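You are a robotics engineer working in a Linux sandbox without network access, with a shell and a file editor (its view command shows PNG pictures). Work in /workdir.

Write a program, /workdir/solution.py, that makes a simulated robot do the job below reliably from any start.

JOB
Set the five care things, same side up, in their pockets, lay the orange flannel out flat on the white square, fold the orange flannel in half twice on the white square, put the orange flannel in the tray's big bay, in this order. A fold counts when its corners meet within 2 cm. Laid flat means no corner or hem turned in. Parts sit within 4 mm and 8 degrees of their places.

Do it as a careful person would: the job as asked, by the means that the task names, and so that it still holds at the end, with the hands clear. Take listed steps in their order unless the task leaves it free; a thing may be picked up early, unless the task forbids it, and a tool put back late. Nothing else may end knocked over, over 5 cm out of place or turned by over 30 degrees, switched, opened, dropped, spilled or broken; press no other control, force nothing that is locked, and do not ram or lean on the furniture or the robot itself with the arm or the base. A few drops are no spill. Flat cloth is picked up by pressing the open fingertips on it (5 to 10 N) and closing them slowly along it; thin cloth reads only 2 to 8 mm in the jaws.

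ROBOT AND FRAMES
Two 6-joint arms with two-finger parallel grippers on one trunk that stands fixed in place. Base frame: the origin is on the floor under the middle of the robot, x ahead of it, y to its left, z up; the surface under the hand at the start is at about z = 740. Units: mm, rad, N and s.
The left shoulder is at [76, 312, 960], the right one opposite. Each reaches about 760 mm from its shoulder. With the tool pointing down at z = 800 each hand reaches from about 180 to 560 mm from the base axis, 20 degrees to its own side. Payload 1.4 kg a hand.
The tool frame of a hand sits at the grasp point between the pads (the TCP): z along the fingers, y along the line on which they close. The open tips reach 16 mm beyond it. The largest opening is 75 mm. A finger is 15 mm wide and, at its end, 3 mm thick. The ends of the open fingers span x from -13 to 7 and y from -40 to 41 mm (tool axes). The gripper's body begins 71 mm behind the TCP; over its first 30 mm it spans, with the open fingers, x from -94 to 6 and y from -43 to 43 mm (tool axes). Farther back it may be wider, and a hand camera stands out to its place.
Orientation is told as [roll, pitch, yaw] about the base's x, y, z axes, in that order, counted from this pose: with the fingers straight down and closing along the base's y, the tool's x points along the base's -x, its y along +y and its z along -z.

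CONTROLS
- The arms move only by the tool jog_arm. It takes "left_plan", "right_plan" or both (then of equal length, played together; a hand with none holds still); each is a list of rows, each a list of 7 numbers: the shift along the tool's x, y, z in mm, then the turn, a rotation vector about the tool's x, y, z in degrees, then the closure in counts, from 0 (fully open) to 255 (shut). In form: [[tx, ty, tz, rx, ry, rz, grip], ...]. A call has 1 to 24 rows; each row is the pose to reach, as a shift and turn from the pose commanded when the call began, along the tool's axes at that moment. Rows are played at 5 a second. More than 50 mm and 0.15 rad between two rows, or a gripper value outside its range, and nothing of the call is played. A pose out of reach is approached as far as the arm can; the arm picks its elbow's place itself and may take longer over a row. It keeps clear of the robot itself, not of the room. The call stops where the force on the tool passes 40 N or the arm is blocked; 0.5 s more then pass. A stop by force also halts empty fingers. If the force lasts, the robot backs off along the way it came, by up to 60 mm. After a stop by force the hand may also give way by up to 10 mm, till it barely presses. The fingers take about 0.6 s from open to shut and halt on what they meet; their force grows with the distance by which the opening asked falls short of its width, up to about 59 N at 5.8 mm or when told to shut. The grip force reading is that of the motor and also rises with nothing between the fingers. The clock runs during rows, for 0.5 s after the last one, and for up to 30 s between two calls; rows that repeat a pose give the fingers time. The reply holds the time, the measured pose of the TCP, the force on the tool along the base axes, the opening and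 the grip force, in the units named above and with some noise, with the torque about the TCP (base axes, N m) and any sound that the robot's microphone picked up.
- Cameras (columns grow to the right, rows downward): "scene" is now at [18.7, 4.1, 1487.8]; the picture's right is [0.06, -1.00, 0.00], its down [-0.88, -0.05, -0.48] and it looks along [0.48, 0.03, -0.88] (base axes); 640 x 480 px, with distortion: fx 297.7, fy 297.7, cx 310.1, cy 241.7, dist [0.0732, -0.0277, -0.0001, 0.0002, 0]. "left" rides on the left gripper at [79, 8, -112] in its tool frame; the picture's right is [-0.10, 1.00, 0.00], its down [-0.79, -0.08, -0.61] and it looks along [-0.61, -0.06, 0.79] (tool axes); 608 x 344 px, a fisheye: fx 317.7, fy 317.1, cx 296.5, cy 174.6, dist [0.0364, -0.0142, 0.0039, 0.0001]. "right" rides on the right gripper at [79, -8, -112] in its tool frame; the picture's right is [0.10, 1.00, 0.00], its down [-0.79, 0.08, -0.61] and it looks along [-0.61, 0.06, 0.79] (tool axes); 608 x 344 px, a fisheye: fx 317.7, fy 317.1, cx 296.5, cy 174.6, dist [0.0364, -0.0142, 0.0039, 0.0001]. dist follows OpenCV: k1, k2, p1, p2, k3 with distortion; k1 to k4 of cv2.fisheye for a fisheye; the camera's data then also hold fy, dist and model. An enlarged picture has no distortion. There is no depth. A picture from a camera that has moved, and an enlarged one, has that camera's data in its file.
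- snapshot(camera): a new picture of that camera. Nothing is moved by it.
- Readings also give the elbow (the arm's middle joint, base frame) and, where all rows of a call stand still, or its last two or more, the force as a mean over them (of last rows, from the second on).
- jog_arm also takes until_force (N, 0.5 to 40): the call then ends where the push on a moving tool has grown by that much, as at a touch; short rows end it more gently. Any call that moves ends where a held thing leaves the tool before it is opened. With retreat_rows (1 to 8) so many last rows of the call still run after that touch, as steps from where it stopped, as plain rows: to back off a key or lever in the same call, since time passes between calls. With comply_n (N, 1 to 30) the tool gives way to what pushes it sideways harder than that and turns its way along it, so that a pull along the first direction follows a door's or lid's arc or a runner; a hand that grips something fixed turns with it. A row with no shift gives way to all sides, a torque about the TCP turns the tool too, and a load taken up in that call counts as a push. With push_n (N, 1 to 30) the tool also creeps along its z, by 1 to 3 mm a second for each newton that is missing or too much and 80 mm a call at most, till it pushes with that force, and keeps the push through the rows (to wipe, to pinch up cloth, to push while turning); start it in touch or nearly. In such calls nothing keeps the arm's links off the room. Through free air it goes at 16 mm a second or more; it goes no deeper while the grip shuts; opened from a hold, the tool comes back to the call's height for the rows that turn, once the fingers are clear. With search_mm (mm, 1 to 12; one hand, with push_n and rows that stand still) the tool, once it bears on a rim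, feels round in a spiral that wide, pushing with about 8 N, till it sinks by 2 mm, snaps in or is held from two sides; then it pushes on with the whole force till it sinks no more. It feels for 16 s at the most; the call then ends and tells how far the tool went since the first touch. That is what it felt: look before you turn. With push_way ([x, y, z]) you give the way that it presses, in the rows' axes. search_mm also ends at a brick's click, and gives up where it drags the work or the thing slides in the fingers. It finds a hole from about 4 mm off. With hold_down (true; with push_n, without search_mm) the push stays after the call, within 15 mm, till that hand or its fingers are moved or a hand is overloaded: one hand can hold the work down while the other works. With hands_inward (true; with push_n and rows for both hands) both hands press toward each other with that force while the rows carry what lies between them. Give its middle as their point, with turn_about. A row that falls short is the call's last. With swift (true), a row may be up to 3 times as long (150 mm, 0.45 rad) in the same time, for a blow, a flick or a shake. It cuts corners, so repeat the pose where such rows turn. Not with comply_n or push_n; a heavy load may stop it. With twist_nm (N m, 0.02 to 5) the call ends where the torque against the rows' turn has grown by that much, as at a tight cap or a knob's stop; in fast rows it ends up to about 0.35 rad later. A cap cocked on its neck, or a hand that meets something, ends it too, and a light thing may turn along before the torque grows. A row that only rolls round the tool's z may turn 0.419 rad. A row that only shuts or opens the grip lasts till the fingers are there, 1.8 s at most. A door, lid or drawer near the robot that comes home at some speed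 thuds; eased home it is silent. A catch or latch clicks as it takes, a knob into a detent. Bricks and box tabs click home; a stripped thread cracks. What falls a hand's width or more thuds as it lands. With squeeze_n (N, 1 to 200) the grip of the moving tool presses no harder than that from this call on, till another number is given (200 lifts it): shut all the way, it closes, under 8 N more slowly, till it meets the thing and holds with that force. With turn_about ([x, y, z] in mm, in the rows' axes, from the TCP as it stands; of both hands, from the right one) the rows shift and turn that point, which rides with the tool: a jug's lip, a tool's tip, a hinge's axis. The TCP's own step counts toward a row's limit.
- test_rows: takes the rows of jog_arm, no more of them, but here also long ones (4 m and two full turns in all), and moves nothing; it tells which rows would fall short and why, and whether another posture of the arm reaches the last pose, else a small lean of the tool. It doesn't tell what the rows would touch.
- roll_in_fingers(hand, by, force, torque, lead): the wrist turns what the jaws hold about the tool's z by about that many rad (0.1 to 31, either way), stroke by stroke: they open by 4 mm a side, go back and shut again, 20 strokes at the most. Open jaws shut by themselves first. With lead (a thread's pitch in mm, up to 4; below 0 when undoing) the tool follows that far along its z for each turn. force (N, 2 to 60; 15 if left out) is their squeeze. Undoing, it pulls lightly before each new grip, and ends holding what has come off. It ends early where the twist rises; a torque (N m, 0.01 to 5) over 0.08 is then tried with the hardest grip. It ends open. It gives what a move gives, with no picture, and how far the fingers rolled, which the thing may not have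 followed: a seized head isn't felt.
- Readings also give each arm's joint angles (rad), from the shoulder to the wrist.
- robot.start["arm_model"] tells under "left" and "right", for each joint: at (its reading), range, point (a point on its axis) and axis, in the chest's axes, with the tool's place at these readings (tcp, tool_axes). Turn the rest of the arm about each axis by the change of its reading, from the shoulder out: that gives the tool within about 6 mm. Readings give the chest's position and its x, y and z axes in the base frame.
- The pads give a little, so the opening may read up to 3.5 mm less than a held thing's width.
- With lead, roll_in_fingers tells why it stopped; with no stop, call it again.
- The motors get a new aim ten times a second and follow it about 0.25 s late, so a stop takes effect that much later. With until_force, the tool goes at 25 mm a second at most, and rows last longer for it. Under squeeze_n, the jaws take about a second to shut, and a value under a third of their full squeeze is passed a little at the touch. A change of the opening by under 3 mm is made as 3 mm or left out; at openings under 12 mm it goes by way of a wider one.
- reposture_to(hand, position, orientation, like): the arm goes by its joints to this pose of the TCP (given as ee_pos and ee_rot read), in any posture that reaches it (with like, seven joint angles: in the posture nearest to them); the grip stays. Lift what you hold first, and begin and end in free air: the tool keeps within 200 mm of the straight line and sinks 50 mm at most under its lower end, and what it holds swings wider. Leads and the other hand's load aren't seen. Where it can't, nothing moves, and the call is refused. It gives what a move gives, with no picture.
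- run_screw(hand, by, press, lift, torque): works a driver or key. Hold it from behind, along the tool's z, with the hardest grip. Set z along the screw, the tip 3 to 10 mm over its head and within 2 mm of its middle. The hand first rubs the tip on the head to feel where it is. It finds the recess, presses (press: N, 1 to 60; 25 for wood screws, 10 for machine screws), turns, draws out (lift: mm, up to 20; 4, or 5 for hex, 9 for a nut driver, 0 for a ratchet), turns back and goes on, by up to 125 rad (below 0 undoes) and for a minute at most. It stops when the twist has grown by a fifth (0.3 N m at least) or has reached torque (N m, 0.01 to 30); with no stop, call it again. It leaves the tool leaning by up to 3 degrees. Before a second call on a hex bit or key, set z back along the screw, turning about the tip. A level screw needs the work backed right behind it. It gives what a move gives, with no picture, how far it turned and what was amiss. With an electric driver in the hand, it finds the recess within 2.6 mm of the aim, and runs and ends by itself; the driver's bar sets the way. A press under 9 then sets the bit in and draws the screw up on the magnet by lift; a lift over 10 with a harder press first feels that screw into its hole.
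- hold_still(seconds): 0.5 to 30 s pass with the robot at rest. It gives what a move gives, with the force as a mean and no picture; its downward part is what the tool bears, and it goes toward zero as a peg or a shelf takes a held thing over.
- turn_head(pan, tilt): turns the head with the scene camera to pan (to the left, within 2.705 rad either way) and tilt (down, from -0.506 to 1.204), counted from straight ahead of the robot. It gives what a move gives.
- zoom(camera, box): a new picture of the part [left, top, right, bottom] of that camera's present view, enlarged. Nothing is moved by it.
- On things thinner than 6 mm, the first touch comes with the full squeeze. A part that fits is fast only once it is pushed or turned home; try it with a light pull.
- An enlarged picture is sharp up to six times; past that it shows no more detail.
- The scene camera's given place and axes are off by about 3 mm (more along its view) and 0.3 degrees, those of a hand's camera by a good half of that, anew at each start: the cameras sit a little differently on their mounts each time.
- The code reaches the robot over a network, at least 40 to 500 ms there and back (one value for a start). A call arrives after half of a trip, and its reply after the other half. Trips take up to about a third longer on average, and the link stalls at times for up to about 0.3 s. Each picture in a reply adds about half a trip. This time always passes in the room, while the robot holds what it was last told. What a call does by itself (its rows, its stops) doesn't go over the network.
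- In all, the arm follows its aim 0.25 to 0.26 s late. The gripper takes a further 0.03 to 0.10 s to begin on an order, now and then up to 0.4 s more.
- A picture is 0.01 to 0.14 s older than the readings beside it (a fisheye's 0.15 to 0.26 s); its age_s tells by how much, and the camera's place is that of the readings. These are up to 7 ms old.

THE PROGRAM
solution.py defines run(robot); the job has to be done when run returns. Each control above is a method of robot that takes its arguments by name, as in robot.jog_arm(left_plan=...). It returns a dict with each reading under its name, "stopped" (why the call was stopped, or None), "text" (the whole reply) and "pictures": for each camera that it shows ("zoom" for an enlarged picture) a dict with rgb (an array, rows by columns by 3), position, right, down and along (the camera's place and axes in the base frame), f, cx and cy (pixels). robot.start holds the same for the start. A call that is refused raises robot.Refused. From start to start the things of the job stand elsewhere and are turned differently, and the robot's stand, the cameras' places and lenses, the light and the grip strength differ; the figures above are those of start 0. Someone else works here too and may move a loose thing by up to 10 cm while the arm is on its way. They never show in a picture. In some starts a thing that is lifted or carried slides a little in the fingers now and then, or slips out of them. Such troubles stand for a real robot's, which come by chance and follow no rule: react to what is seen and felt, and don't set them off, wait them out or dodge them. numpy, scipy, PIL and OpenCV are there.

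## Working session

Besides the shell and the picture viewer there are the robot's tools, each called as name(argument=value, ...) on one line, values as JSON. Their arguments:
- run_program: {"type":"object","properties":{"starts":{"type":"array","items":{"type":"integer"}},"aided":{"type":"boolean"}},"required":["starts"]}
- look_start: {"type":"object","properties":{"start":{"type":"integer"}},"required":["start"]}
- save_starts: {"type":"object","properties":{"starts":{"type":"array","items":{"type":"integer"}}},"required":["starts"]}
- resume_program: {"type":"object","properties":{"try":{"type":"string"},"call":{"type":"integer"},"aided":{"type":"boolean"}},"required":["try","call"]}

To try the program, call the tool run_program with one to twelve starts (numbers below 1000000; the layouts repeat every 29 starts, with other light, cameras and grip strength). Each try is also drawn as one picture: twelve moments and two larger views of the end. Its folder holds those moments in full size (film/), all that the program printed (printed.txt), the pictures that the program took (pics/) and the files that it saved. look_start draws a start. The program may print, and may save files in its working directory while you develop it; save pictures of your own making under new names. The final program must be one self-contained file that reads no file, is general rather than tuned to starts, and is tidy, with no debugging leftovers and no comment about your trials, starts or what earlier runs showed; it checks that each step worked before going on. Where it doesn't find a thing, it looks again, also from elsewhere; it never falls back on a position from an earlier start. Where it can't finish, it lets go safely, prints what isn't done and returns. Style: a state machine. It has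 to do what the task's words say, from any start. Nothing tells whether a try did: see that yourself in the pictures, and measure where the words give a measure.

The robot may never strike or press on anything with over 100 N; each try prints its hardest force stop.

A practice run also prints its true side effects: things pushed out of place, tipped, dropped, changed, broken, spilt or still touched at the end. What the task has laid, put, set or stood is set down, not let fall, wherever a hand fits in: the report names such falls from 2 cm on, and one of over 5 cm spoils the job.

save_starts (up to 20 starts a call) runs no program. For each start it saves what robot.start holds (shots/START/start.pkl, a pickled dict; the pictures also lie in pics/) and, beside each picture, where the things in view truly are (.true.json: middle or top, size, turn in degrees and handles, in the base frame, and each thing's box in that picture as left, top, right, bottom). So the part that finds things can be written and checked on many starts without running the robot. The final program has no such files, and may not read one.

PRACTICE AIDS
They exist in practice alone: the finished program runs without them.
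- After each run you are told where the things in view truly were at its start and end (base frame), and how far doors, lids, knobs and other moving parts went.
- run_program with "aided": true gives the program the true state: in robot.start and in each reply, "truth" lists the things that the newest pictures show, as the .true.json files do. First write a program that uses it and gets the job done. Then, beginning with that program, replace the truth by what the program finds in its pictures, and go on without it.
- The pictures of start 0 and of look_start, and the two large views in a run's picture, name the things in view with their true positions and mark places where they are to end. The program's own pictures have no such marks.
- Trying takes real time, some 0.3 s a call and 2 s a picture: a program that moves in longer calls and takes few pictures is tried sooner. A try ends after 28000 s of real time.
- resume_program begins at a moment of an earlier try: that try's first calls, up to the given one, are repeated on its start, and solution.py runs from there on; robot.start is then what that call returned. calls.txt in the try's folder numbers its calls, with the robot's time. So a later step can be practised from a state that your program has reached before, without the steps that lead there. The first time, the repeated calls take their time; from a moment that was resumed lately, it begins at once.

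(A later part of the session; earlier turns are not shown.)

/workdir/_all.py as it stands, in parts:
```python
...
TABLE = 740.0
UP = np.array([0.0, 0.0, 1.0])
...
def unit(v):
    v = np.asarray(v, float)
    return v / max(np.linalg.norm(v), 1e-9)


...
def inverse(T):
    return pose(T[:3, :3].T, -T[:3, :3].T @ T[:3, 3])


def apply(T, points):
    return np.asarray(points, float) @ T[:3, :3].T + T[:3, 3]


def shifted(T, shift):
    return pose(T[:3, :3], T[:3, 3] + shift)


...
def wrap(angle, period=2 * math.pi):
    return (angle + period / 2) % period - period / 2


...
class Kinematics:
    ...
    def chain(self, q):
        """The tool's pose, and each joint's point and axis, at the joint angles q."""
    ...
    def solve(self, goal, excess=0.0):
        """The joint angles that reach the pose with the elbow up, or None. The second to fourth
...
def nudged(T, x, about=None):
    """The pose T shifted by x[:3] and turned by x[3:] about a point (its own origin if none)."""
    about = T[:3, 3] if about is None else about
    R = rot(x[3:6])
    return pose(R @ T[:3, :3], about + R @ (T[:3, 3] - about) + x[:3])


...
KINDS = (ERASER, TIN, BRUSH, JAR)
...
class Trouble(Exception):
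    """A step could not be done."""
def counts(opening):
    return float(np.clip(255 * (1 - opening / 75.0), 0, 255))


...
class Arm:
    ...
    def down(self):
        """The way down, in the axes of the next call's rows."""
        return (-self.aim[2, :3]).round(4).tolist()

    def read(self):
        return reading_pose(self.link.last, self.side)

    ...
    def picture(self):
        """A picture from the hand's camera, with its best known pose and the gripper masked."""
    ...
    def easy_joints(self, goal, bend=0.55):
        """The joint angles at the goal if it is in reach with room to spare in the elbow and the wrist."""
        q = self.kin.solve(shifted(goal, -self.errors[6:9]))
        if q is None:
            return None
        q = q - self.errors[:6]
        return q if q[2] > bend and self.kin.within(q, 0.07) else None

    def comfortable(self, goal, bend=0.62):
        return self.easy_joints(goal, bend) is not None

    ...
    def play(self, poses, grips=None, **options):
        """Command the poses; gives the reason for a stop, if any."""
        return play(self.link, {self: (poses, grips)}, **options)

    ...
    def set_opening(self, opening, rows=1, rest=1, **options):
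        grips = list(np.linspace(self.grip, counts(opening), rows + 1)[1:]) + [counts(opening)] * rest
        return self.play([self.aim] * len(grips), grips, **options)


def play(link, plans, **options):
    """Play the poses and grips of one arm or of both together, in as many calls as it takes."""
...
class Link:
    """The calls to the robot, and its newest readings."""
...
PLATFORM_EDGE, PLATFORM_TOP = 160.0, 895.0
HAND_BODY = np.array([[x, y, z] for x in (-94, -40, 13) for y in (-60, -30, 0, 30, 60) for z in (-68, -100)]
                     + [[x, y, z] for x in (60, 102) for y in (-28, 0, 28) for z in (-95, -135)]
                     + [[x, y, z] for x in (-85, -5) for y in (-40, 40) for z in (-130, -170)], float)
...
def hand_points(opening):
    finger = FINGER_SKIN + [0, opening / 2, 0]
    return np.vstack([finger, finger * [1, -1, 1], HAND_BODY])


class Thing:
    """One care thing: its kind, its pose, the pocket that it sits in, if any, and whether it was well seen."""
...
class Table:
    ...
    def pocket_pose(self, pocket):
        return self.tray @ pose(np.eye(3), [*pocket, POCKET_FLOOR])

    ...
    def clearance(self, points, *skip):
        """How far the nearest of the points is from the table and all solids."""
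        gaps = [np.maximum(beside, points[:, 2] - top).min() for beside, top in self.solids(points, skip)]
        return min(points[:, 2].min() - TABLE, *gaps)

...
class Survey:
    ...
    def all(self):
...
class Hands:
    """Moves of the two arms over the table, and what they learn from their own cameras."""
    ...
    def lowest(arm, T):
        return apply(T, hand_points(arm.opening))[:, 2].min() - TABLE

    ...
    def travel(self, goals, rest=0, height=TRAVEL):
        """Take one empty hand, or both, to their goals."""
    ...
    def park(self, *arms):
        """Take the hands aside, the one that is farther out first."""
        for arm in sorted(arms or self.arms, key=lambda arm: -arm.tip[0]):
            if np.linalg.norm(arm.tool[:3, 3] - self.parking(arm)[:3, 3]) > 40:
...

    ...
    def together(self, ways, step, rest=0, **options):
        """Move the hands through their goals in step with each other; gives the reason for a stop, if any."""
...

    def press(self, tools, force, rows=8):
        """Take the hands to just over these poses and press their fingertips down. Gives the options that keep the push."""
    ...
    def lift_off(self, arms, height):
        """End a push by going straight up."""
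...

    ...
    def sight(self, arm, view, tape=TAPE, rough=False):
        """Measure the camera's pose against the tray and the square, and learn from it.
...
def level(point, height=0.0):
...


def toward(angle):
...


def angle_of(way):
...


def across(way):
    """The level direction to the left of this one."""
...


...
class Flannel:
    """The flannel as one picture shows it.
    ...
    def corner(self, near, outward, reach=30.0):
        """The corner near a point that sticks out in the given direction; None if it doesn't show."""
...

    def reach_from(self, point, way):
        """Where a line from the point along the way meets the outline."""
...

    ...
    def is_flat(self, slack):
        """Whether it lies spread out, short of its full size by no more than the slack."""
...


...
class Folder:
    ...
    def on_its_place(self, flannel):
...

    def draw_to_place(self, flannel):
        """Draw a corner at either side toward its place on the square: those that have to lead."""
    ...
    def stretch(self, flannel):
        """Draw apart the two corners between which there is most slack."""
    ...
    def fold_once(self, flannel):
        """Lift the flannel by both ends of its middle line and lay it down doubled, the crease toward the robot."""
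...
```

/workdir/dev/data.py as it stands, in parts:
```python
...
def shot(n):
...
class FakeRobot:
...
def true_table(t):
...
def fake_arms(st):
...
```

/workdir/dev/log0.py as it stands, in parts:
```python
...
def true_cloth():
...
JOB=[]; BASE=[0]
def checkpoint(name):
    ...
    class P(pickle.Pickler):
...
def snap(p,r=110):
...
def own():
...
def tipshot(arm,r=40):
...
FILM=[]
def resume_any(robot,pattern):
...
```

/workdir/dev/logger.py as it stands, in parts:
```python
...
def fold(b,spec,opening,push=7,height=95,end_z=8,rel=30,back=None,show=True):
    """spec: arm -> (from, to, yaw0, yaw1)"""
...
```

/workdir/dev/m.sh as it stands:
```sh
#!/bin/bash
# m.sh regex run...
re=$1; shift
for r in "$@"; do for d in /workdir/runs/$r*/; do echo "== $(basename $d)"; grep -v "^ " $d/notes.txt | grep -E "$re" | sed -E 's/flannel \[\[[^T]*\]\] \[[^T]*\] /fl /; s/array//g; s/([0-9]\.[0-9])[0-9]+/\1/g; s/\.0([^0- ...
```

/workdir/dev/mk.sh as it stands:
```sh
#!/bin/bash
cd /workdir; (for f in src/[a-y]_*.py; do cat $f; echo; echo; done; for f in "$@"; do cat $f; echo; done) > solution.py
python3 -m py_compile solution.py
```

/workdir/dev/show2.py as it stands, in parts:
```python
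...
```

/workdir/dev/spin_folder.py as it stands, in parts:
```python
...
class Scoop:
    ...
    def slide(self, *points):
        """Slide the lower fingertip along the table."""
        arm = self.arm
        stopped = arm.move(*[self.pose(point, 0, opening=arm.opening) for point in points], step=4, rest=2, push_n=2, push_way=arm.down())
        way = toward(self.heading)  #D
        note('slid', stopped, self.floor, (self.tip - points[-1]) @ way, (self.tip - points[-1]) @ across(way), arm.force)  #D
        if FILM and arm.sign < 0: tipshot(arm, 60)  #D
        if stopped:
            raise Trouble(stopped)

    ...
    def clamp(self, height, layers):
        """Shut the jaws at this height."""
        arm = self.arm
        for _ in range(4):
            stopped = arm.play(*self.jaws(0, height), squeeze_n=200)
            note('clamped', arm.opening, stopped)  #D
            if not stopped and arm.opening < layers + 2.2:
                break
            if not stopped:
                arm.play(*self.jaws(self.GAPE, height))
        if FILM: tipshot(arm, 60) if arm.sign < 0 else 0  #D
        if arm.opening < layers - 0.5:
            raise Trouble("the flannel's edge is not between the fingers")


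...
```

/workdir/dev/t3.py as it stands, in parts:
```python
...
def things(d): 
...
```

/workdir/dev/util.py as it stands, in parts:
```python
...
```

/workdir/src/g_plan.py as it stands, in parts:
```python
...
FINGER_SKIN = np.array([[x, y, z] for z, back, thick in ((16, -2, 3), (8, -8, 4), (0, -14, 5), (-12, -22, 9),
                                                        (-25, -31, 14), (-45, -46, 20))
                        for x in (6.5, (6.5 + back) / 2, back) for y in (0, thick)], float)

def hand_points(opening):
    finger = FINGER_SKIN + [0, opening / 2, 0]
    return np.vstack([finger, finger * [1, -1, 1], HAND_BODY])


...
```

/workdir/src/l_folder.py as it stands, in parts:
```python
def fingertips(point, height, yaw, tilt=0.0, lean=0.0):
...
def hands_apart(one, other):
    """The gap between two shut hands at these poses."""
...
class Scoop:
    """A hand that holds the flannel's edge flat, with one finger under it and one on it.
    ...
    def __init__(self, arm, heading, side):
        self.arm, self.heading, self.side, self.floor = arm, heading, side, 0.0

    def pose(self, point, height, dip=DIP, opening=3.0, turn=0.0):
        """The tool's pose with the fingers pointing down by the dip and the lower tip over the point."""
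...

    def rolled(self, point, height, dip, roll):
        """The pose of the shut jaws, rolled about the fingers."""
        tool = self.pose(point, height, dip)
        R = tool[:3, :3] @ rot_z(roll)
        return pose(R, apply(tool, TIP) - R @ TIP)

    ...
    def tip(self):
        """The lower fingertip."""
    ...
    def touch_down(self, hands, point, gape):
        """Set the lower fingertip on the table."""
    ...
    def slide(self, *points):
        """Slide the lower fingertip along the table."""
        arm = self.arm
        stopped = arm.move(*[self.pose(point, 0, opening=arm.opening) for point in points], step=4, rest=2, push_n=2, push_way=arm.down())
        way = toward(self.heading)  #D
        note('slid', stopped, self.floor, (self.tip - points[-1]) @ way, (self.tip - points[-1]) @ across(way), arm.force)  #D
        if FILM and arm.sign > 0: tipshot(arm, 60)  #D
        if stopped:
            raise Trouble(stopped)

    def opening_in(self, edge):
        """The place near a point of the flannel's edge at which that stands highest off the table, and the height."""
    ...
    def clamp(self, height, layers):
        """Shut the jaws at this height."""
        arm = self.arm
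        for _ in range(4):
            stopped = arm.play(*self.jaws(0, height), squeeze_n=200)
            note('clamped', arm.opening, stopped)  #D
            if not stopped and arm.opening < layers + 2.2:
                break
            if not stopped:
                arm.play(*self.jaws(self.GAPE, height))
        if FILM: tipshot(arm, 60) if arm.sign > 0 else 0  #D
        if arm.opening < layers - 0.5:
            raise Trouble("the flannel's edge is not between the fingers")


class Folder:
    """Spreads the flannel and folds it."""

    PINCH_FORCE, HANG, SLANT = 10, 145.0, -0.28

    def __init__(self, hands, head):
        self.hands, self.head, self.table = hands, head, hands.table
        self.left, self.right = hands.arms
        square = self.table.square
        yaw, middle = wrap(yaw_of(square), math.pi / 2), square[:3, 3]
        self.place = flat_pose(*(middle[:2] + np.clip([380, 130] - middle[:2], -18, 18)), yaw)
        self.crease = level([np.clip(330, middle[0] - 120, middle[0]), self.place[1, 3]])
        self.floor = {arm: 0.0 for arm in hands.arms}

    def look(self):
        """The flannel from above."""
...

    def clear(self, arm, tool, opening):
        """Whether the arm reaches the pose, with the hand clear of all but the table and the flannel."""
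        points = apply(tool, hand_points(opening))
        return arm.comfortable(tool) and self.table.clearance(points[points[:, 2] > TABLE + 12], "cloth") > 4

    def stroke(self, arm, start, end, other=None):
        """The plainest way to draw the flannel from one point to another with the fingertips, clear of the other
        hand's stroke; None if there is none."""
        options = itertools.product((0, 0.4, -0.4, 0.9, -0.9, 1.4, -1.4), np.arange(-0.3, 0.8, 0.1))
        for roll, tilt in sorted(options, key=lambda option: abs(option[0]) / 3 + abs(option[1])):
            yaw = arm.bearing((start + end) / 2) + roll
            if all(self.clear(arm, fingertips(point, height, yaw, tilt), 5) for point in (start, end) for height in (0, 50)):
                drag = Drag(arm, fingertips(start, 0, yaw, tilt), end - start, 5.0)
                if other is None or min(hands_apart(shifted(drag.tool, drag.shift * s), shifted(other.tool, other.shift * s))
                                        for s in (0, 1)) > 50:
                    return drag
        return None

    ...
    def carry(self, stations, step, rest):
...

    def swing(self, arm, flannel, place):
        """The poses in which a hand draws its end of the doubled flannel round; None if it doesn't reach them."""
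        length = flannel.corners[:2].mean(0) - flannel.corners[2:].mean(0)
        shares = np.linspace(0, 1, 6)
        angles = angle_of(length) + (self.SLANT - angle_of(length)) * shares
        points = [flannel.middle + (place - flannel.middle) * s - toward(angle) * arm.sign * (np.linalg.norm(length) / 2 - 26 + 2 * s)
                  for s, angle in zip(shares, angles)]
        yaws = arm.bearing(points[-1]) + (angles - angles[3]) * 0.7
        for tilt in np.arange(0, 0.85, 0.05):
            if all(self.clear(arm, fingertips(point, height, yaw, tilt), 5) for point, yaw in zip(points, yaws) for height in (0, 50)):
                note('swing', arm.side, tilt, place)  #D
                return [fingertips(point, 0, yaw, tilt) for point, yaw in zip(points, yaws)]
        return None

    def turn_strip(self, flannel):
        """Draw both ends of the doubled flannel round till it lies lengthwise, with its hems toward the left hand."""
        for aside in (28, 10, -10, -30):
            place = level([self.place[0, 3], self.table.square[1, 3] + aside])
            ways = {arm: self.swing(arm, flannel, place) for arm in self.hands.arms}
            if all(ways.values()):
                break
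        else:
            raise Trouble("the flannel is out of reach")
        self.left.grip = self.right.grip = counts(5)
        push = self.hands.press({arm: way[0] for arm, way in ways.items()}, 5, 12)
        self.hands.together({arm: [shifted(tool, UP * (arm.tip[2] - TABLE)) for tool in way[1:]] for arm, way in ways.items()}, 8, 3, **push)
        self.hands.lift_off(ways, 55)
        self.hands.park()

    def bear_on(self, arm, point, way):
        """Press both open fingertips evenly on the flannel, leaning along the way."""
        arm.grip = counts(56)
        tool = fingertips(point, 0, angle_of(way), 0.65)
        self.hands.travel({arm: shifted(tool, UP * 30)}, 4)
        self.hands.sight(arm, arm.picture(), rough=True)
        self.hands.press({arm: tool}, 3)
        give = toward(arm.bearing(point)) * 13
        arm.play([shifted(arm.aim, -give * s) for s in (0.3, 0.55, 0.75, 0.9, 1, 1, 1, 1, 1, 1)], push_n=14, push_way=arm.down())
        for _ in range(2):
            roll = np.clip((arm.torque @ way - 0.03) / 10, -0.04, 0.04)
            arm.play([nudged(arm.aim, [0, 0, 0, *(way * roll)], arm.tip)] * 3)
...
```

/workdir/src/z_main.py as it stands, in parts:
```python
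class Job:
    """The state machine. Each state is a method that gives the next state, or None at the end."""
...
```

```bash
cd /workdir && cut -c1-250 runs/106*/notes.txt | tail -n 5; cat > dev/t13.py <<'E'
exec(open('/workdir/dev/data.py').read())
st,LOG,_=pickle.load(open('/workdir/runs/104_start15/log.pkl','rb'))
arms={a.side:a for a in fake_arms(shot(15)[0])}
D=pickle.load(open('/workdir/runs/106_start15/guard.pkl','rb'))
rows=[]
for side,Q,k,why,par in D:
    if k is not None and k>0 and 'body' in why:
        T,pts,ax=arms[side].kin.chain((Q[k]+Q[k-1])/2); w=apply(T@inverse(arms[side].kin.home),arms[side].kin.wrist)
        B=apply(T,HAND_BODY); b=B[B[:,0].argmin()]
        rows.append((side[0],*pts[3][[0,2]].round(),*w[[0,2]].round(),*b[[0,2]].round(),round(T[0,3]),round(par[1],2),round(math.degrees(par[0]))))
for r in sorted(rows,key=lambda r:r[2])[::2]: print(*[x if isinstance(x,str) or x!=int(x) else int(x) for x in r])
E
python3 dev/t13.py
```

```text
[0] resumed 104_start15/ck_turned.pkl 0.0
[4] 194 {'', "the arm would meet the robot's body"}
l 231 837 195 778 151 793 234 0.45 -75
l 233 845 192 794 121 768 241 0.47 -83
r 252 863 296 830 161 781 293 0.42 75
r 263 866 303 816 150 800 248 0.5 95
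l 220 875 189 811 125 753 234 0.56 -79
r 204 878 249 842 116 785 250 0.45 74
l 314 882 291 812 145 843 222 0.57 -104
r 216 884 249 840 149 785 233 0.41 110
l 285 890 235 841 149 823 251 0.46 -98
l 356 895 313 835 149 824 217 0.47 -112
l 239 896 204 833 124 774 229 0.65 -91
r 159 907 184 874 141 790 227 0.46 72
l 331 909 300 841 141 844 216 0.73 -111
r 258 914 291 861 151 852 273 0.72 80
l 283 917 284 843 145 843 241 0.74 -93
l 334 918 300 852 146 804 242 0.59 -97
r 263 921 290 859 146 839 247 0.83 92
r 276 924 308 871 164 826 274 0.71 85
r 196 928 227 876 148 803 257 0.66 92
r 164 930 191 889 136 887 214 0.57 82
r 214 933 245 883 122 795 231 0.68 82
l 261 937 221 882 139 812 230 0.61 -94
l 194 939 189 865 143 774 227 0.9 -69
l 315 942 306 868 160 836 274 0.8 -84
l 186 944 197 871 139 829 215 1 -73
r 176 946 206 897 153 812 261 0.66 85
l 209 950 203 876 87 899 208 0.68 -73
l 333 951 303 883 142 847 216 0.8 -114
l 330 952 312 880 150 853 230 0.9 -113
l 292 953 284 879 152 832 292 0.45 -71
r 193 954 223 899 142 842 243 0.71 92
r 258 956 286 894 150 864 279 0.94 71
r 159 965 178 909 131 814 213 0.86 69
l 264 969 290 900 152 843 286 0.91 -68
r 251 972 289 921 143 908 254 0.61 87
r 205 972 228 911 140 847 237 0.81 99
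l 299 974 308 901 161 859 262 0.97 -92
l 298 976 298 902 139 857 222 0.97 -112
r 160 976 192 931 109 868 215 0.54 95
l 279 977 296 905 155 851 280 0.97 -73
r 163 981 198 943 136 806 240 0.53 67
l 278 983 283 909 142 823 234 0.91 -97
l 220 985 236 913 136 803 256 0.81 -66
l 291 987 295 913 154 863 280 0.79 -76
l 178 988 223 931 133 811 249 0.68 -68
r 131 989 151 946 98 909 218 0.61 69
l 194 997 191 923 130 918 208 0.61 -85
r 188 998 210 938 118 881 210 0.78 103
r 203 1000 234 953 138 840 230 0.64 82
l 252 1014 275 944 136 899 266 0.99 -68
r 173 1024 186 959 115 902 221 1.08 80
l 205 1033 224 962 138 871 217 1.06 -81
```

```bash
cd /workdir && cat >> dev/t13.py <<'E'
print('----')
def feats(side,q):
    k=arms[side].kin; T,pts,ax=k.chain(q); w=apply(T@inverse(k.home),k.wrist); B=apply(T,hand_points(24))
    d=lambda P: np.hypot(np.maximum(P[...,0]-150,0),np.maximum(P[...,2]-885,0))
    return np.maximum(B[:,0]-160,B[:,2]-895).min(),d(pts[3]),d(w),d((pts[3]*3+pts[2])/4)
F=np.array([feats(s,Q[k]) for s,Q,k,why,par in D if k is not None and k>=0])
R=F[F[:,0]>4]; print(len(F),R.round())
import collections
marg=[]
for s,Q,k,why,par in D:
    if k is None or k<0: continue
    m=next(i for i,q in enumerate(Q) if (lambda f:f[0]<4 or f[1]<70 or i==len(Q)-1)(feats(s,q))); marg.append(k-m)
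print(sorted(collections.Counter(marg).items()))
E
python3 dev/t13.py | sed -n '/----/,$p'
```

```text
----
104 [[29. 52. 88. 66.]
 [18. 50. 90. 77.]]
[(0, 3), (1, 11), (2, 24), (3, 21), (4, 19), (5, 6), (6, 7), (7, 8), (8, 3), (10, 1), (11, 1)]
```

```bash
cd /workdir && python3 - <<'E'
p='src/l_folder.py'; s=open(p).read()
s=s.replace('''    def rolled(self, point, height, dip, roll):
        """The pose of the shut jaws, rolled about the fingers."""
        tool = self.pose(point, height, dip)
''','''    def rolled(self, point, height, dip, roll, turn):
        """The pose of the shut jaws, rolled about the fingers."""
        tool = self.pose(point, height, dip, turn=turn)
''')
a=s.index('    def clear(self'); b=s.index('    def stroke(self')
s=s[:a]+'''    def clear(self, arm, tool, opening):
        """Whether the arm reaches the pose, clear of the robot, and with the hand clear of all but the table and the flannel."""
        q = arm.easy_joints(tool, 0.56)
        if q is None or np.linalg.norm(np.maximum(arm.kin.chain(q)[1][3, ::2] - [PLATFORM_EDGE, PLATFORM_TOP], 0)) < 58:
            return False
        return self.table.clearance(np.maximum(apply(tool, hand_points(opening)), [0, -np.inf, TABLE + 12]), "cloth") > 3

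'''+s[b:]
a=s.index('    def swing(self')
s=s[:a]+'''    def swing(self, arm, flannel, place):
        """The poses in which a hand draws its end of the doubled flannel round; None if it doesn't reach them."""
        length = flannel.corners[2:].mean(0) - flannel.corners[:2].mean(0)
        shares = np.linspace(0, 1, 6)
        angles = angle_of(length) + (self.SLANT - angle_of(length)) * shares
        points = [flannel.middle + (place - flannel.middle) * s + toward(angle) * arm.sign * (np.linalg.norm(length) / 2 - 26 + 2 * s)
                  for s, angle in zip(shares, angles)]
        yaws = (-0.5 if arm is self.left else 1.2) + (angles - angles[-1]) * 0.3
        for tilt in np.arange(0, 0.85, 0.05):
            if all(self.clear(arm, fingertips(point, height, yaw, tilt), 5) for point, yaw in zip(points, yaws) for height in (0, 50)):
                note('swing', arm.side, tilt, place)  #D
                return [fingertips(point, 0, yaw, tilt) for point, yaw in zip(points, yaws)]
        return None

    def turn_strip(self, flannel):
        """Draw both ends of the doubled flannel round till it lies lengthwise, with its hems toward the right hand."""
        ways = {arm: self.swing(arm, flannel, self.strip_place) for arm in self.hands.arms}
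        if not all(ways.values()):
            raise Trouble("the flannel is out of reach")
        self.left.grip = self.right.grip = counts(5)
        push = self.hands.press({arm: way[0] for arm, way in ways.items()}, 5, 12)
        self.hands.together({arm: [shifted(tool, UP * (arm.tip[2] - TABLE)) for tool in way[1:]] for arm, way in ways.items()}, 8, 3, **push)
        self.hands.lift_off(ways, 55)
        self.hands.park()

    def bear_on(self, arm, point, way):
        """Press both open fingertips evenly on the flannel, leaning along the way."""
        arm.grip = counts(56)
        tool = fingertips(point, 0, angle_of(way), 0.65)
        self.hands.travel({arm: shifted(tool, UP * 30)}, 4)
        self.hands.sight(arm, arm.picture(), rough=True)
        self.hands.press({arm: tool}, 3)
        give = way * 8
        arm.play([shifted(arm.aim, -give * s) for s in (0.3, 0.55, 0.75, 0.9, 1, 1, 1, 1, 1, 1)], push_n=14, push_way=arm.down())
        for _ in range(2):
            roll = np.clip(arm.torque @ way / 10, -0.04, 0.04)
            arm.play([nudged(arm.aim, [0, 0, 0, *(way * roll)], arm.tip)] * 3)
            note('level', roll, arm.torque @ way, arm.force, arm.tip - point)  #D

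    def page(self, scoop, start, end):
        """The poses in which a clamp goes over in an arch and turns upside down, as far as the arm allows."""
        arm, radius, tools = scoop.arm, np.linalg.norm(end - start) / 2, []
        options = sorted(itertools.product(np.arange(0, 0.6, 0.05), np.arange(0, 1.4, 0.1), (0, 0.1, -0.1, 0.2, -0.2, 0.3, -0.3)),
                         key=lambda option: np.sum((np.array(option) * [2, 1, 2.5]) ** 2))
        for angle in np.arange(1, 13) / 12 * math.pi:
            reach = radius * (1 - 0.1 * abs(math.sin(2 * angle))) - 6 * math.sin(angle)
            point = (start + end) / 2 - unit(end - start) * reach * math.cos(angle)
            height = 3 + 2.2 * angle + reach * math.sin(angle)
            for steeper, less, turn in options:
                tool = scoop.rolled(point, height, 0.52 - 0.3 * math.sin(angle) + steeper, arm.sign * (angle - less), turn)
                if self.clear(arm, tool, 20) and self.hands.lowest(arm, tool) - scoop.floor > min(height - 9, 8):
                    tools.append(tool)
                    if angle > 3 or abs(angle - 1.57) < 0.1: note('page', arm.side, steeper, less, turn)  #D
                    break
            else:
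                raise Trouble("the flannel is out of reach")
        return tools

    def fold_again(self, flannel):
        """Clamp both far corners of the doubled flannel and turn that end over, like a page, onto the near end."""
        left, right, corners = self.left, self.right, flannel.corners
        along = unit(corners[1:3].sum(0) - corners[[0, 3]].sum(0))
        way = across(along)
        hem = flannel.reach_from(corners[1] - along * 34, -way)
        crease = flannel.reach_from(corners[2] - along * 26, way)
        scoops = [Scoop(right, angle_of(way), -1), Scoop(left, angle_of(-way), 1)]
        self.bear_on(left, hem + way * 30, -way)
        shove = level(left.tip) - (hem + way * 30)
        hem, crease = hem + shove, crease + shove
        scoops[0].touch_down(self.hands, hem - way * 20, 28)
        for gap in (43, 36):
            left.set_opening(gap, 4, 2)
            door, height = scoops[0].opening_in(hem)
            if height > 5.5:
                break
        scoops[0].slide(door - way * 8, door + way * 20)
        left.set_opening(51, 3, 1)
        scoops[0].clamp(2, 2)
        self.hands.lift_off([left], 45)
        scoops[1].touch_down(self.hands, crease + way * 18, 24)
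        scoops[1].slide(crease - way * 24)
        scoops[1].clamp(2, 2)
        starts, ends = [level(scoop.tip) for scoop in scoops], []
        for scoop, start, far, near in zip(scoops, starts, corners[[1, 2]], corners[[0, 3]]):
            seen = Flannel(scoop.arm.picture()).corner(far + shove, way * scoop.arm.sign + along, 35)
            flap = (far + shove if seen is None else seen) - start
            note('flap', seen is not None, flap @ along, flap @ way)  #D
            ends.append(near + along * (flap @ along) - way * (flap @ way))
        note('tips', ((own() - starts[0]) @ np.array([along, way]).T).round())  #D
        if FILM: snap(hem + way * 60 - along * 80, 170)  #D
        pages = [self.page(scoop, start, end) for scoop, start, end in zip(scoops, starts, ends)]
        stations = [{right: first, left: second} for first, second in zip(*pages)]
        self.carry(stations[:6], 16, 0)
        if FILM: snap(hem + way * 60 - along * 110, 170)  #D
        self.carry(stations[6:], 12, 3)
        note('held', true_cloth() if own() is not None else 0, *[scoop.arm.tip - end for scoop, end in zip(scoops, ends)])  #D
        if FILM: snap(hem + way * 60 - along * 150, 120)  #D
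        play(self.hands.link, {arm: ([shifted(arm.aim, UP * rise) for rise in (2, 4, 6, 7, 7, 7)], [counts(gap) for gap in (8, 14, 20, 22, 22, 22)])
                               for arm in (right, left)})
        self.hands.together({arm: [shifted(arm.tool, way * arm.sign * out + UP * up) for out, up in ((30, 3), (45, 40))]
                             for arm in (right, left)}, 6, 1)
        self.hands.park()
'''
s=s.replace("SLANT = 10, 145.0, -0.28","SLANT = 10, 145.0, 0.0")
s=s.replace('''        self.floor = {arm: 0.0 for arm in hands.arms}
''','''        self.strip_place = level([np.clip(392, middle[0] - 28, middle[0] + 28), np.clip(170, middle[1], middle[1] + 45)])
        self.floor = {arm: 0.0 for arm in hands.arms}
''')
s=s.replace("if FILM and arm.sign > 0: tipshot","if FILM and arm.sign < 0: tipshot").replace("tipshot(arm, 60) if arm.sign > 0","tipshot(arm, 60) if arm.sign < 0")
open(p,'w').write(s)
E
cat > dev/t14.py <<'E'
exec(open('/workdir/dev/data.py').read())
import sys,types
N=[]
def note(*a): N.append(a)
def done_table(t):
    tb=true_table(t); tb.cloth=None; tb.things=[]
    for kind in KINDS:
        for p in kind.pockets: tb.things.append(Thing(kind,tb.pocket_pose(p),p))
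    return tb
def folder(n):
    st,t=shot(n); H=Hands(Link(FakeRobot(st)),done_table(t)); return Folder(H,None)
if __name__=='__main__':
  for n in eval(sys.argv[1]):
    f=folder(n); L,R=f.left,f.right; N.clear()
    c=f.crease+[60,0,0]; fl=types.SimpleNamespace(middle=c,corners=c+np.array([[-60,-126,0],[60,-126,0],[60,126,0],[-60,126,0]]))
    w=[f.swing(a,fl,f.strip_place) for a in (L,R)]
    out=[n,f.strip_place[:2].round(),[a[2].round(2) for a in N],all(w) and round(min(hands_apart(a,b) for a,b in zip(*w)))]
    for th in eval(sys.argv[2]):
        al=toward(math.radians(th)); way=across(al); N.clear(); ok=[]
        for arm,inset in ((R,36),(L,26)):
            S=Scoop(arm,angle_of(-way*arm.sign),arm.sign); p=f.strip_place+way*arm.sign*40
            ok.append(int(f.clear(arm,S.pose(p+al*(126-inset)+way*arm.sign*42,0,opening=28),28)))
            try: f.page(S,p+al*(126-inset),p-al*(126-inset))
            except Trouble: N.append((0,0,'X'))
        out.append(f'|{ok} '+' '.join(','.join(f'{x:.2g}' if not isinstance(x,str) else x for x in a[2:]) for a in N))
    print(*out)
E
dev/mk.sh dev/log0.py src/z_main.py dev/c2.py; OMP_NUM_THREADS=1 python3 dev/t14.py '[0,1,3,4,5,6,7,12,14,15,16,19]' '[0,10]'
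```

```text
0 [392. 180.] [np.float64(0.0), np.float64(0.25)] 27 |[0, 1] 0,0,0 0.3,1.3,0 0.1,0,0.1 0.3,1.3,0 |[0, 1] 0,0,0 0.3,1.3,0 0,0.1,0 0.3,1.3,0
1 [375. 170.] [np.float64(0.0), np.float64(0.2)] 23 |[1, 1] 0,0,0 0.3,1.3,0 0.1,0.2,0 0.3,1.3,0 |[1, 1] 0,0,0 0.3,1.3,0 0,0,0 0.3,1.3,0
3 [375. 180.] [np.float64(0.0), np.float64(0.2)] 23 |[0, 1] 0,0,0 0.3,1.3,0 0.05,0.2,0.1 0.3,1.3,0 |[1, 1] 0,0,0 0.3,1.3,0.1 0,0.1,0 0.3,1.3,0
4 [375. 170.] [np.float64(0.0), np.float64(0.2)] 23 |[0, 1] 0,0,0 0.3,1.3,0 0.1,0.2,0 0.3,1.3,0 |[0, 1] 0,0,0 0.35,1.3,0 0,0,0 0.3,1.3,0
5 [392. 170.] [np.float64(0.0), np.float64(0.2)] 23 |[0, 1] 0,0,0 0.3,1.3,0 0.1,0.2,0 0.3,1.3,0 |[0, 1] 0,0,0 0.3,1.3,0 0,0,0 0.3,1.3,0
6 [375. 180.] [np.float64(0.0), np.float64(0.2)] 23 |[0, 1] 0.15,0,0 0.5,1.2,0 0.05,0.2,0.1 0.3,1.3,0 |[0, 1] 0.15,0,0.1 0.5,1.2,0 0,0.1,0 0.3,1.3,0
7 [392. 170.] [np.float64(0.0), np.float64(0.2)] 23 |[1, 1] 0,0,0 0.3,1.3,0 0.1,0.2,0 0.3,1.3,0 |[0, 1] 0,0,0 0.3,1.3,0 0,0,0 0.3,1.3,0
12 [392. 125.] [np.float64(0.0), np.float64(0.05)] 14 |[1, 1] 0,0,0 0.3,1.3,0 0,0.1,0 0.3,1.3,0 |[1, 1] 0,0,0 0.3,1.3,0 0,0,0 0.3,1.3,0
14 [375. 125.] [np.float64(0.0), np.float64(0.05)] 14 |[0, 1] 0,0,0 0.3,1.3,0 0,0.1,0 0.3,1.3,0 |[1, 1] 0,0,0 0.35,1.3,0 0,0,0 0.3,1.3,0
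15 [392. 170.] [np.float64(0.0), np.float64(0.2)] 23 |[1, 1] 0,0,0 0.3,1.3,0 0.1,0.2,0 0.3,1.3,0 |[0, 1] 0,0,0 0.3,1.3,0 0,0,0 0.3,1.3,0
16 [419. 170.] [np.float64(0.05), np.float64(0.25)] 24 |[1, 0] 0,0,0 0.3,1.3,0 0,0.1,0.1 0.3,1.3,0 |[0, 1] 0,0,0 0.3,1.3,0 0,0,0 0.3,1.3,0
19 [392. 180.] [np.float64(0.0), np.float64(0.25)] 27 |[0, 1] 0.1,0,0 0.5,1.2,0 0.05,0.2,0.1 0.3,1.3,0 |[0, 1] 0.1,0,0 0.35,1.3,0.2 0,0.1,0 0.3,1.3,0
```

```bash
cd /workdir && python3 - <<'E'
p='src/l_folder.py'; s=open(p).read()
s=s.replace("self.hands.lowest(arm, tool) - scoop.floor > min(height - 9, 8)","apply(tool, hand_points(5))[:, 2].min() - TABLE - scoop.floor > min(height - 12, 8)")
s=s.replace("(-0.5 if arm is self.left else 1.2) + (angles - angles[-1]) * 0.3","(-1.3 if arm is self.left else 1.35) + (angles - angles[-1]) * (0.6 if arm is self.left else 0.15)")
open(p,'w').write(s)
p='dev/t14.py'; s=open(p).read()
s=s.replace("[a[2].round(2) for a in N]","[float(a[2].round(2)) for a in N]")
s=s.replace("ok.append(int(f.clear(arm,S.pose(p+al*(126-inset)+way*arm.sign*42,0,opening=28),28)))","T=S.pose(p+al*(126-inset)+way*arm.sign*42,0,opening=28); ok.append(1 if f.clear(arm,T,28) else 'tray' if arm.comfortable(T,.56) else np.degrees(arm.kin.solve(T,1)).round().tolist() if arm.kin.solve(T,1) is not None else 'far')")
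open(p,'w').write(s)
E
dev/mk.sh dev/log0.py src/z_main.py dev/c2.py; OMP_NUM_THREADS=1 python3 dev/t14.py '[0,1,3,4,5,6,7,12,14,15,16,19]' '[0,10]'
```

```text
0 [392. 180.] [0.0, 0.25] 39 |['tray', 1] 0,0,0 0,0,0 0.1,0,0.1 0.25,1,0.2 |['far', 1] 0,0,0 0,0.2,0 0,0.1,0 0.1,0.9,0.1
1 [375. 170.] [0.0, 0.2] 36 |[1, 1] 0,0,0 0,0,0.1 0.1,0.2,0 0.2,1,0.2 |[1, 1] 0,0,0 0,0.2,0 0,0,0 0.15,1.1,0
3 [375. 180.] [0.0, 0.2] 36 |['tray', 1] 0,0,0 0,0,0.1 0.05,0.2,0.1 0.25,1,0.2 |[1, 1] 0,0,0 0,0.2,0 0,0.1,0 0.15,1.1,0
4 [375. 170.] [0.0, 0.2] 36 |['tray', 1] 0,0,0 0,0,0.1 0.1,0.2,0 0.2,1,0.2 |['tray', 1] 0,0,0 0,0.2,0 0,0,0 0.15,1.1,0
5 [392. 170.] [0.0, 0.2] 36 |['tray', 1] 0,0,0 0,0,0 0.1,0.2,0 0.2,0.8,0.3 |['far', 1] 0,0,0 0,0.2,0 0,0,0 0.1,0.9,0.1
6 [375. 180.] [0.0, 0.2] 36 |['tray', 1] 0.15,0,0 0.1,0.1,0.1 0.05,0.2,0.1 0.25,1,0.2 |['tray', 1] 0.15,0,0.1 0.25,0.2,0 0,0.1,0 0.15,1.1,0
7 [392. 170.] [0.0, 0.2] 36 |[1, 1] 0,0,0 0,0,0 0.1,0.2,0 0.2,0.8,0.3 |['far', 1] 0,0,0 0,0.2,0 0,0,0 0.1,0.9,0.1
12 [392. 125.] [0.0, 0.05] 20 |[1, 1] 0,0,0 0.05,0.1,0 0,0.1,0 0.1,0.7,0.2 |[1, 1] 0,0,0 0,0.3,0 0,0,0 0.1,0.8,0
14 [375. 125.] [0.0, 0.0] 16 |['tray', 1] 0,0,0 0.05,0.1,0.1 0,0.1,0 0.15,1,0.1 |[1, 1] 0,0,0 0,0.1,-0.1 0,0,0 0.2,0.9,-0.2
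15 [392. 170.] [0.0, 0.2] 36 |[1, 1] 0,0,0 0,0,0 0.1,0.2,0 0.2,0.8,0.3 |['far', 1] 0,0,0 0,0.2,0 0,0,0 0.1,0.9,0.1
16 [419. 170.] [0.0, 0.25] 39 |[1, 'far'] 0,0,0 0,0,0 0,0.1,0.1 0.15,1,0.2 |['far', 1] 0,0,0 0,0.1,-0.1 0,0,0 0.1,0.6,0.2
19 [392. 180.] [0.0, 0.25] 39 |['tray', 1] 0.1,0,0 0,0.2,0 0.05,0.2,0.1 0.25,1,0.2 |['far', 1] 0.1,0,0 0.15,0.4,-0.1 0,0.1,0 0.1,0.9,0.1
```

```bash
cd /workdir && python3 - <<'E'
p='src/g_plan.py'; s=open(p).read()
s=s.replace('''def hand_points(opening):
    finger = FINGER_SKIN + [0, opening / 2, 0]
    return np.vstack([finger, finger * [1, -1, 1], HAND_BODY])''','''def hand_points(opening, half_width=60.0):
    finger = FINGER_SKIN + [0, opening / 2, 0]
    return np.vstack([finger, finger * [1, -1, 1], np.clip(HAND_BODY, [-200, -half_width, -200], [200, half_width, 0])])''')
open(p,'w').write(s)
p='src/l_folder.py'; s=open(p).read()
s=s.replace("np.maximum(apply(tool, hand_points(opening)), [0","np.maximum(apply(tool, hand_points(opening, 46)), [0")
s=s.replace("apply(tool, hand_points(5))[:, 2].min() - TABLE - scoop.floor > min(height - 12, 8)","apply(tool, hand_points(5, 46))[:, 2].min() - TABLE - scoop.floor > min(height - 6, 12)")
s=s.replace('''        self.strip_place = level([np.clip(392, middle[0] - 28, middle[0] + 28), np.clip(170, middle[1], middle[1] + 45)])\n''','')
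s=s.replace('''    def turn_strip(self, flannel):
        """Draw both ends of the doubled flannel round till it lies lengthwise, with its hems toward the right hand."""
        ways = {arm: self.swing(arm, flannel, self.strip_place) for arm in self.hands.arms}
''','''    def scoop_at(self, arm, point, way, side):
        """A scoop that can slide under the flannel's edge at the point, as near as may be along the way; None if none can."""
        for turn in (0, 0.1, -0.1, 0.2, -0.2, 0.3, -0.3):
            scoop = Scoop(arm, angle_of(way) + turn, side)
            if all(self.clear(arm, scoop.pose(point + scoop.way * depth + across(way) * aside, height, opening=28), 28)
                   for depth, aside, height in ((-22, 0, 0), (-22, 0, 30), (26, 10, 0), (26, -10, 0))):
                return scoop
        return None

    def strip_place(self):
        """Where on the square the hands have most room for the second fold."""
        middle = self.table.square[:3, 3]
        places = [level([np.clip(378, middle[0] - 30, middle[0] + 30), middle[1] + aside]) for aside in range(-45, 70, 10)]
        places.sort(key=lambda place: abs(place[1] - 125))
        fitting = [place for place in places if self.scoop_at(self.right, place + [92, -70, 0], toward(math.pi / 2), -1)
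                   and self.clear(self.right, Scoop(self.right, math.pi / 2, -1).pose(place + [92, -92, 0], 0, opening=28), 28)]
        return (fitting or places[-1:])[0]

    def turn_strip(self, flannel):
        """Draw both ends of the doubled flannel round till it lies lengthwise, with its hems toward the right hand."""
        place = self.strip_place()
        ways = {arm: self.swing(arm, flannel, place) for arm in self.hands.arms}
''')
s=s.replace("self.arm, self.heading, self.side, self.floor = arm, heading, side, 0.0","self.arm, self.heading, self.side, self.floor = arm, heading, side, 0.0\n        self.way = toward(heading)")
s=s.replace('''        scoops = [Scoop(right, angle_of(way), -1), Scoop(left, angle_of(-way), 1)]
''','''        scoops = [self.scoop_at(right, hem, way, -1), self.scoop_at(left, crease, -way, 1)]
        if None in scoops:
            raise Trouble("the flannel is out of reach")
''')
s=s.replace("hem - way * 20, 28)","hem - scoops[0].way * 20, 28)").replace("slide(door - way * 8, door + way * 20)","slide(door - scoops[0].way * 8, door + scoops[0].way * 20)")
s=s.replace("crease + way * 18, 24)","crease - scoops[1].way * 18, 24)").replace("slide(crease - way * 24)","slide(crease + scoops[1].way * 24)")
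s=s.replace("(-1.3 if arm is self.left else 1.35) + (angles - angles[-1]) * (0.6 if arm is self.left else 0.15)","(-1.4 if arm is self.left else 1.45) + (angles - angles[-1]) * (0.3 if arm is self.left else 0.2)")
open(p,'w').write(s)
p='dev/t14.py'; s=open(p).read()
a=s.index("    w=[f.swing")
s=s[:a]+'''    P=f.strip_place(); w=[f.swing(a,fl,P) for a in (L,R)]
    out=[n,P[:2].round(),round(P[1]-f.table.square[1,3]),[float(a[2].round(2)) for a in N],all(w) and [round(hands_apart(a,b)) for a,b in zip(*w)][::5]]
    for th in eval(sys.argv[2]):
        al=toward(math.radians(th)); way=across(al); N.clear(); ok=[]
        for arm,inset in ((R,36),(L,26)):
            p=P+way*arm.sign*40; S=f.scoop_at(arm,p+al*(126-inset)+way*arm.sign*20,-way*arm.sign,arm.sign)
            ok.append(S and round(wrap(S.heading-angle_of(-way*arm.sign)),1))
            try: S and f.page(S,p+al*(126-inset),p-al*(126-inset))
            except Trouble: N.append((0,0,'X'))
        out.append(f'|{ok} '+' '.join(','.join(f'{x:.2g}' if not isinstance(x,str) else x for x in a[2:]) for a in N[1::2]))
    print(*out)
'''
open(p,'w').write(s)
E
dev/mk.sh dev/log0.py src/z_main.py dev/c2.py; OMP_NUM_THREADS=1 python3 dev/t14.py 'range(29)' '[-6,6]' | sed 's/np.float64//g'
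```

```text
0 [378. 195.] 15 [0.0, 0.3] [17, 83] |[0.0, 0.1] 0.2,0,0.1 0.3,1,0.3 |[-0.1, 0.0] 0.1,0.1,0 0.25,0.9,0.2
1 [377. 125.] -5 [0.0, 0.0] [7, 86] |[0.2, 0.0] 0.05,0.2,0 0.2,0.9,0.2 |[0.0, 0.0] 0,0.1,0 0.15,0.8,0
2 [377. 155.] 25 [0.0, 0.15] [14, 83] |[0.0, 0.1] 0.2,0.1,0.1 0.25,0.9,0.2 |[0.0, 0.0] 0,0.1,0 0.25,0.8,0.1
3 [377. 205.] 25 [0.0, 0.3] [17, 83] |[0.0, 0.2] 0.2,0,0.1 0.25,1.1,0.2 |[-0.1, 0.0] 0,0,0.1 0.2,1,0.2
4 [377. 165.] 35 [0.0, 0.15] [14, 83] |[0.1, 0.1] 0.05,0.1,0.1 0.15,0.9,0.3 |[0.0, 0.0] 0,0.1,0 0.25,0.8,0.1
5 [378. 175.] 45 [0.0, 0.2] [15, 82] |[0.0, 0.1] 0.2,0,0.1 0.3,1,0.2 |[0.0, 0.0] 0,0.1,0 0.25,0.9,0.1
6 [377. 205.] 25 [0.0, 0.3] [17, 83] |[0.1, 0.2] 0,0,0.1 0.25,1.1,0.2 |[-0.1, 0.0] 0,0,0.1 0.2,1,0.2
7 [378. 175.] 45 [0.0, 0.2] [15, 82] |[0.0, 0.1] 0.2,0,0.1 0.3,1,0.2 |[0.0, 0.0] 0,0.1,0 0.25,0.9,0.1
8 [377. 125.] -5 [0.0, 0.0] [7, 86] |[0.0, 0.0] 0.2,0.1,0.1 0.2,0.9,0.2 |[0.0, 0.0] 0,0.1,0 0.15,0.8,0
9 [377. 135.] -45 [0.0, 0.05] [9, 85] |[0.1, 0.0] 0.05,0.2,0.1 0.2,0.8,0.3 |[0.0, 0.0] 0,0.1,0 0.2,0.8,0
10 [378. 125.] -5 [0.0, 0.0] [7, 86] |[0.0, 0.0] 0.2,0.1,0.1 0.2,0.9,0.2 |[0.0, 0.0] 0,0.2,0 0.15,0.8,0
11 [377. 225.] 45 [0.0, 0.4] [26, 83] |[-0.3, 0.2] 0.3,0.1,0.2 0.25,1.1,0.3 |[-0.2, 0.0] 0.1,0.1,0.1 0.25,1.1,0.2
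12 [378. 125.] 45 [0.0, 0.0] [7, 86] |[0.0, 0.0] 0.2,0.1,0.1 0.2,0.9,0.2 |[0.0, 0.0] 0,0.2,0 0.15,0.8,0
13 [378. 155.] -25 [0.0, 0.15] [14, 83] |[0.0, 0.1] 0.2,0.1,0.1 0.25,0.9,0.2 |[0.0, 0.0] 0,0.1,0 0.2,0.8,0.1
14 [377. 125.] 45 [0.0, 0.0] [7, 86] |[0.0, 0.0] 0.2,0.2,0.1 0.2,0.9,0.2 |[0.0, 0.0] 0,0.1,0 0.15,0.8,0
15 [378. 125.] -5 [0.0, 0.0] [7, 86] |[0.0, 0.0] 0.2,0.1,0.1 0.2,0.9,0.2 |[0.0, 0.0] 0,0.2,0 0.15,0.8,0
16 [417. 125.] -5 [0.0, 0.1] [10, 83] |[0.0, 0.1] 0,0,0 0.1,0.6,0.3 |[-0.1, 0.0] 0,0.1,0 0.2,0.6,0.1
17 [378. 135.] -45 [0.0, 0.05] [9, 85] |[0.0, 0.0] 0.2,0.1,0.1 0.2,0.8,0.3 |[0.0, 0.0] 0,0.1,0 0.2,0.8,0
18 [377. 135.] -45 [0.0, 0.05] [9, 85] |[0.0, 0.0] 0.2,0.1,0.1 0.2,0.8,0.3 |[0.0, 0.0] 0,0.1,0 0.2,0.8,0
19 [378. 195.] 15 [0.0, 0.3] [17, 83] |[0.0, 0.1] 0.2,0,0.1 0.3,1,0.3 |[-0.1, 0.0] 0.1,0.1,0 0.25,0.9,0.2
20 [377. 105.] -25 [0.0, 0.0] [7, 86] |[None, 0.0] 0.15,0.8,0.2 |[None, 0.0] 0.15,0.8,0
21 [377. 125.] -5 [0.0, 0.0] [7, 86] |[0.0, 0.0] 0.2,0.1,0.1 0.2,0.9,0.2 |[0.0, 0.0] 0,0.2,0 0.15,0.8,0
22 [377. 125.] -5 [0.0, 0.0] [7, 86] |[0.0, 0.0] 0.2,0.1,0.1 0.2,0.9,0.2 |[0.0, 0.0] 0,0.2,0 0.15,0.8,0
23 [378. 125.] -5 [0.0, 0.0] [7, 86] |[0.0, 0.0] 0.2,0.1,0.1 0.2,0.9,0.2 |[0.0, 0.0] 0,0.2,0 0.15,0.8,0
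24 [377. 195.] 15 [0.0, 0.3] [17, 83] |[0.0, 0.1] 0.2,0,0.1 0.3,1,0.3 |[-0.1, 0.0] 0,0,0.1 0.25,0.9,0.2
25 [377. 125.] -5 [0.0, 0.0] [7, 86] |[0.0, 0.0] 0.2,0.1,0.1 0.2,0.9,0.2 |[0.0, 0.0] 0,0.1,0 0.15,0.8,0
26 [378. 145.] -35 [0.0, 0.1] [10, 83] |[0.1, 0.0] 0.05,0.1,0.1 0.25,1,0.2 |[0.0, 0.0] 0,0.1,0 0.2,0.8,0.1
27 [377. 115.] -15 [0.0, 0.0] [7, 86] |[0.0, 0.0] 0.2,0.2,0.1 0.1,0.7,0.3 |[0.0, 0.0] 0,0.2,0 0.15,0.8,0
28 [377. 125.] -5 [0.0, 0.0] [7, 86] |[0.0, 0.0] 0.2,0.1,0.1 0.2,0.9,0.2 |[0.0, 0.0] 0,0.1,0 0.15,0.8,0
```

```bash
cd /workdir && sed -i 's/(-1.4 if arm is self.left else 1.45) + (angles - angles\[-1\]) \* (0.3 if arm is self.left else 0.2)/(-1.3 if arm is self.left else 1.1) + (angles - angles[-1]) * (0.9 if arm is self.left else 0.7)/' src/l_folder.py && cat > dev/c2.py <<'E'
@guarded
def run(robot):
    j=resume_any(robot,'095_*/ck_f1.pkl'); f=j.folder
    f.turn_strip(f.look()); fl=f.look(); checkpoint('turned'); FILM.append(1); f.fold_again(fl); f.look(); checkpoint('f2')
E
dev/mk.sh dev/log0.py src/z_main.py dev/c2.py; OMP_NUM_THREADS=1 python3 dev/t14.py '[0,1,11,16]' '[]'
```

```text
0 [378. 195.] 15 [0.0, 0.3] [51, 72]
1 [377. 125.] -5 [0.0, 0.05] [30, 66]
11 [377. 225.] 45 [0.0, 0.4] [61, 71]
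16 [417. 125.] -5 [0.0, 0.1] [34, 70]
```

resume_program(try="095_start15", call=81, aided=true)

```text
start 15: the program ran to its end; ended at 190 s after 2 calls; force stops 0; side effects: none; picture: runs/107_start15/film.png
truly, at the start (base frame, mm): wooden care tray middle [622.0, -261.0, 751.0], turned 1.0 degrees; small wax tin middle [664.0, 293.0, 753.0], turned 147.0 degrees; crepe eraser middle [370.0, -285.0, 754.0], turned 175.0 degrees; small wax tin middle [589.0, -452.0, 753.0], turned -141.0 degrees; cream jar middle [394.0, 445.0, 764.0], turned 52.0 degrees; welt brush middle [529.0, 436.0, 758.0], turned -124.0 degrees; orange flannel middle [541.0, 135.0, 749.0], its own corners [[448.0, 49.0, 741.0], [583.0, -20.0, 743.0], [638.0, 222.0, 741.0], [496.0, 286.0, 741.0]], 57% lying open; white square top [397.0, 130.0, 740.0], turned -90.0 degrees; tray's big bay top [556.0, -262.0, 745.0], turned 1.0 degrees
truly, at the end (base frame, mm): wooden care tray middle [622.0, -261.0, 751.0], turned 1.0 degrees; small wax tin middle [664.0, 293.0, 753.0], turned 147.0 degrees; crepe eraser middle [370.0, -285.0, 754.0], turned 175.0 degrees; small wax tin middle [589.0, -452.0, 753.0], turned -141.0 degrees; cream jar middle [394.0, 445.0, 764.0], turned 52.0 degrees; welt brush middle [529.0, 436.0, 758.0], turned -124.0 degrees; orange flannel middle [376.0, 128.0, 743.0], its own corners [[441.0, -8.0, 741.0], [441.0, 3.0, 743.0], [419.0, 259.0, 742.0], [430.0, 254.0, 741.0]], 52% lying open; white square top [397.0, 130.0, 740.0], turned -90.0 degrees; tray's big bay top [556.0, -262.0, 745.0], turned 1.0 degrees
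EXC
```

```bash
cd /workdir && dev/m.sh '.' 107; python3 dev/show2.py 4 320 107_start15/zoom/2:
```

```text
== 107_start15
[0] resumed 095_start15/ck_f1.pkl 0.0
[2] fl 174 TRUE1 gaps [0,11] [-11,5] at [[441,-8,741],[430,254,741]]
[2] Traceback (most recent call last):
TypeError: 'numpy.nd' object is not callableTraceback (most recent call last):
  File "/workdir/dev/show2.py", line 8, in <module>
    H=max(int(cv2.imread(f).shape[0]*W/cv2.imread(f).shape[1]) for f in fs); ims=[]
ValueError: max() iterable argument is empty
```

View /workdir/v/o.png

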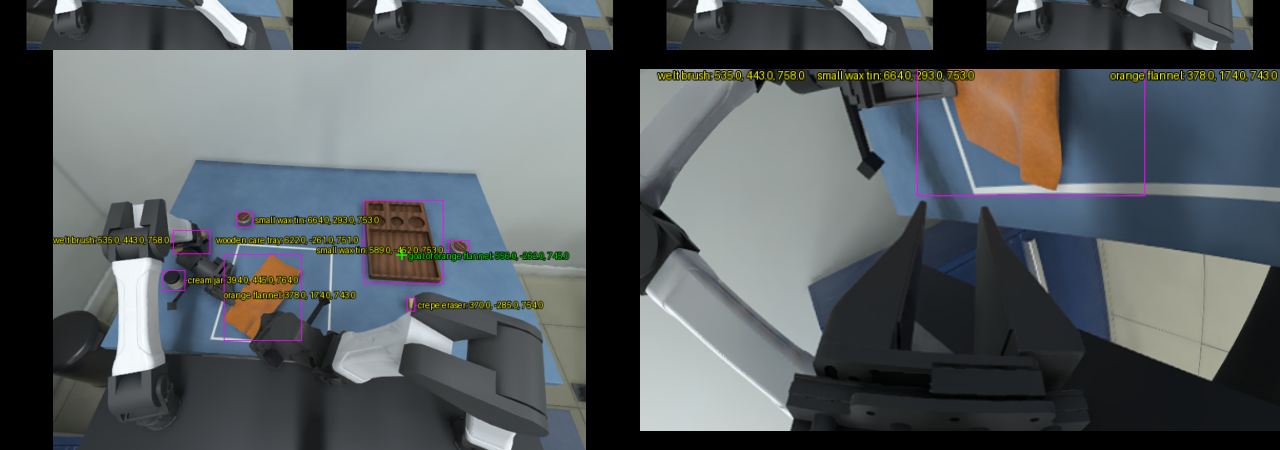

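```bash
cd /workdir && cat > dev/c1.py <<'E'
@guarded
def run(robot):
    j=Job(robot); JOB[:]=[j]; j.run(); j.hands.park(); f=j.folder=Folder(j.hands,j.head); checkpoint('things')
    for i in range(7):
        fl=f.look()
        if not f.on_its_place(fl): f.draw_to_place(fl)
        elif not fl.is_flat(8): f.stretch(fl)
        else: break
        j.hands.park()
    checkpoint('flat')
    f.fold_once(fl); fl=f.look(); checkpoint('f1')
    f.turn_strip(fl); fl=f.look(); checkpoint('turned'); FILM.append(1); f.fold_again(fl); f.look(); checkpoint('f2')
E
dev/mk.sh dev/log0.py src/z_main.py dev/c1.py
```

```text
(no output)
```

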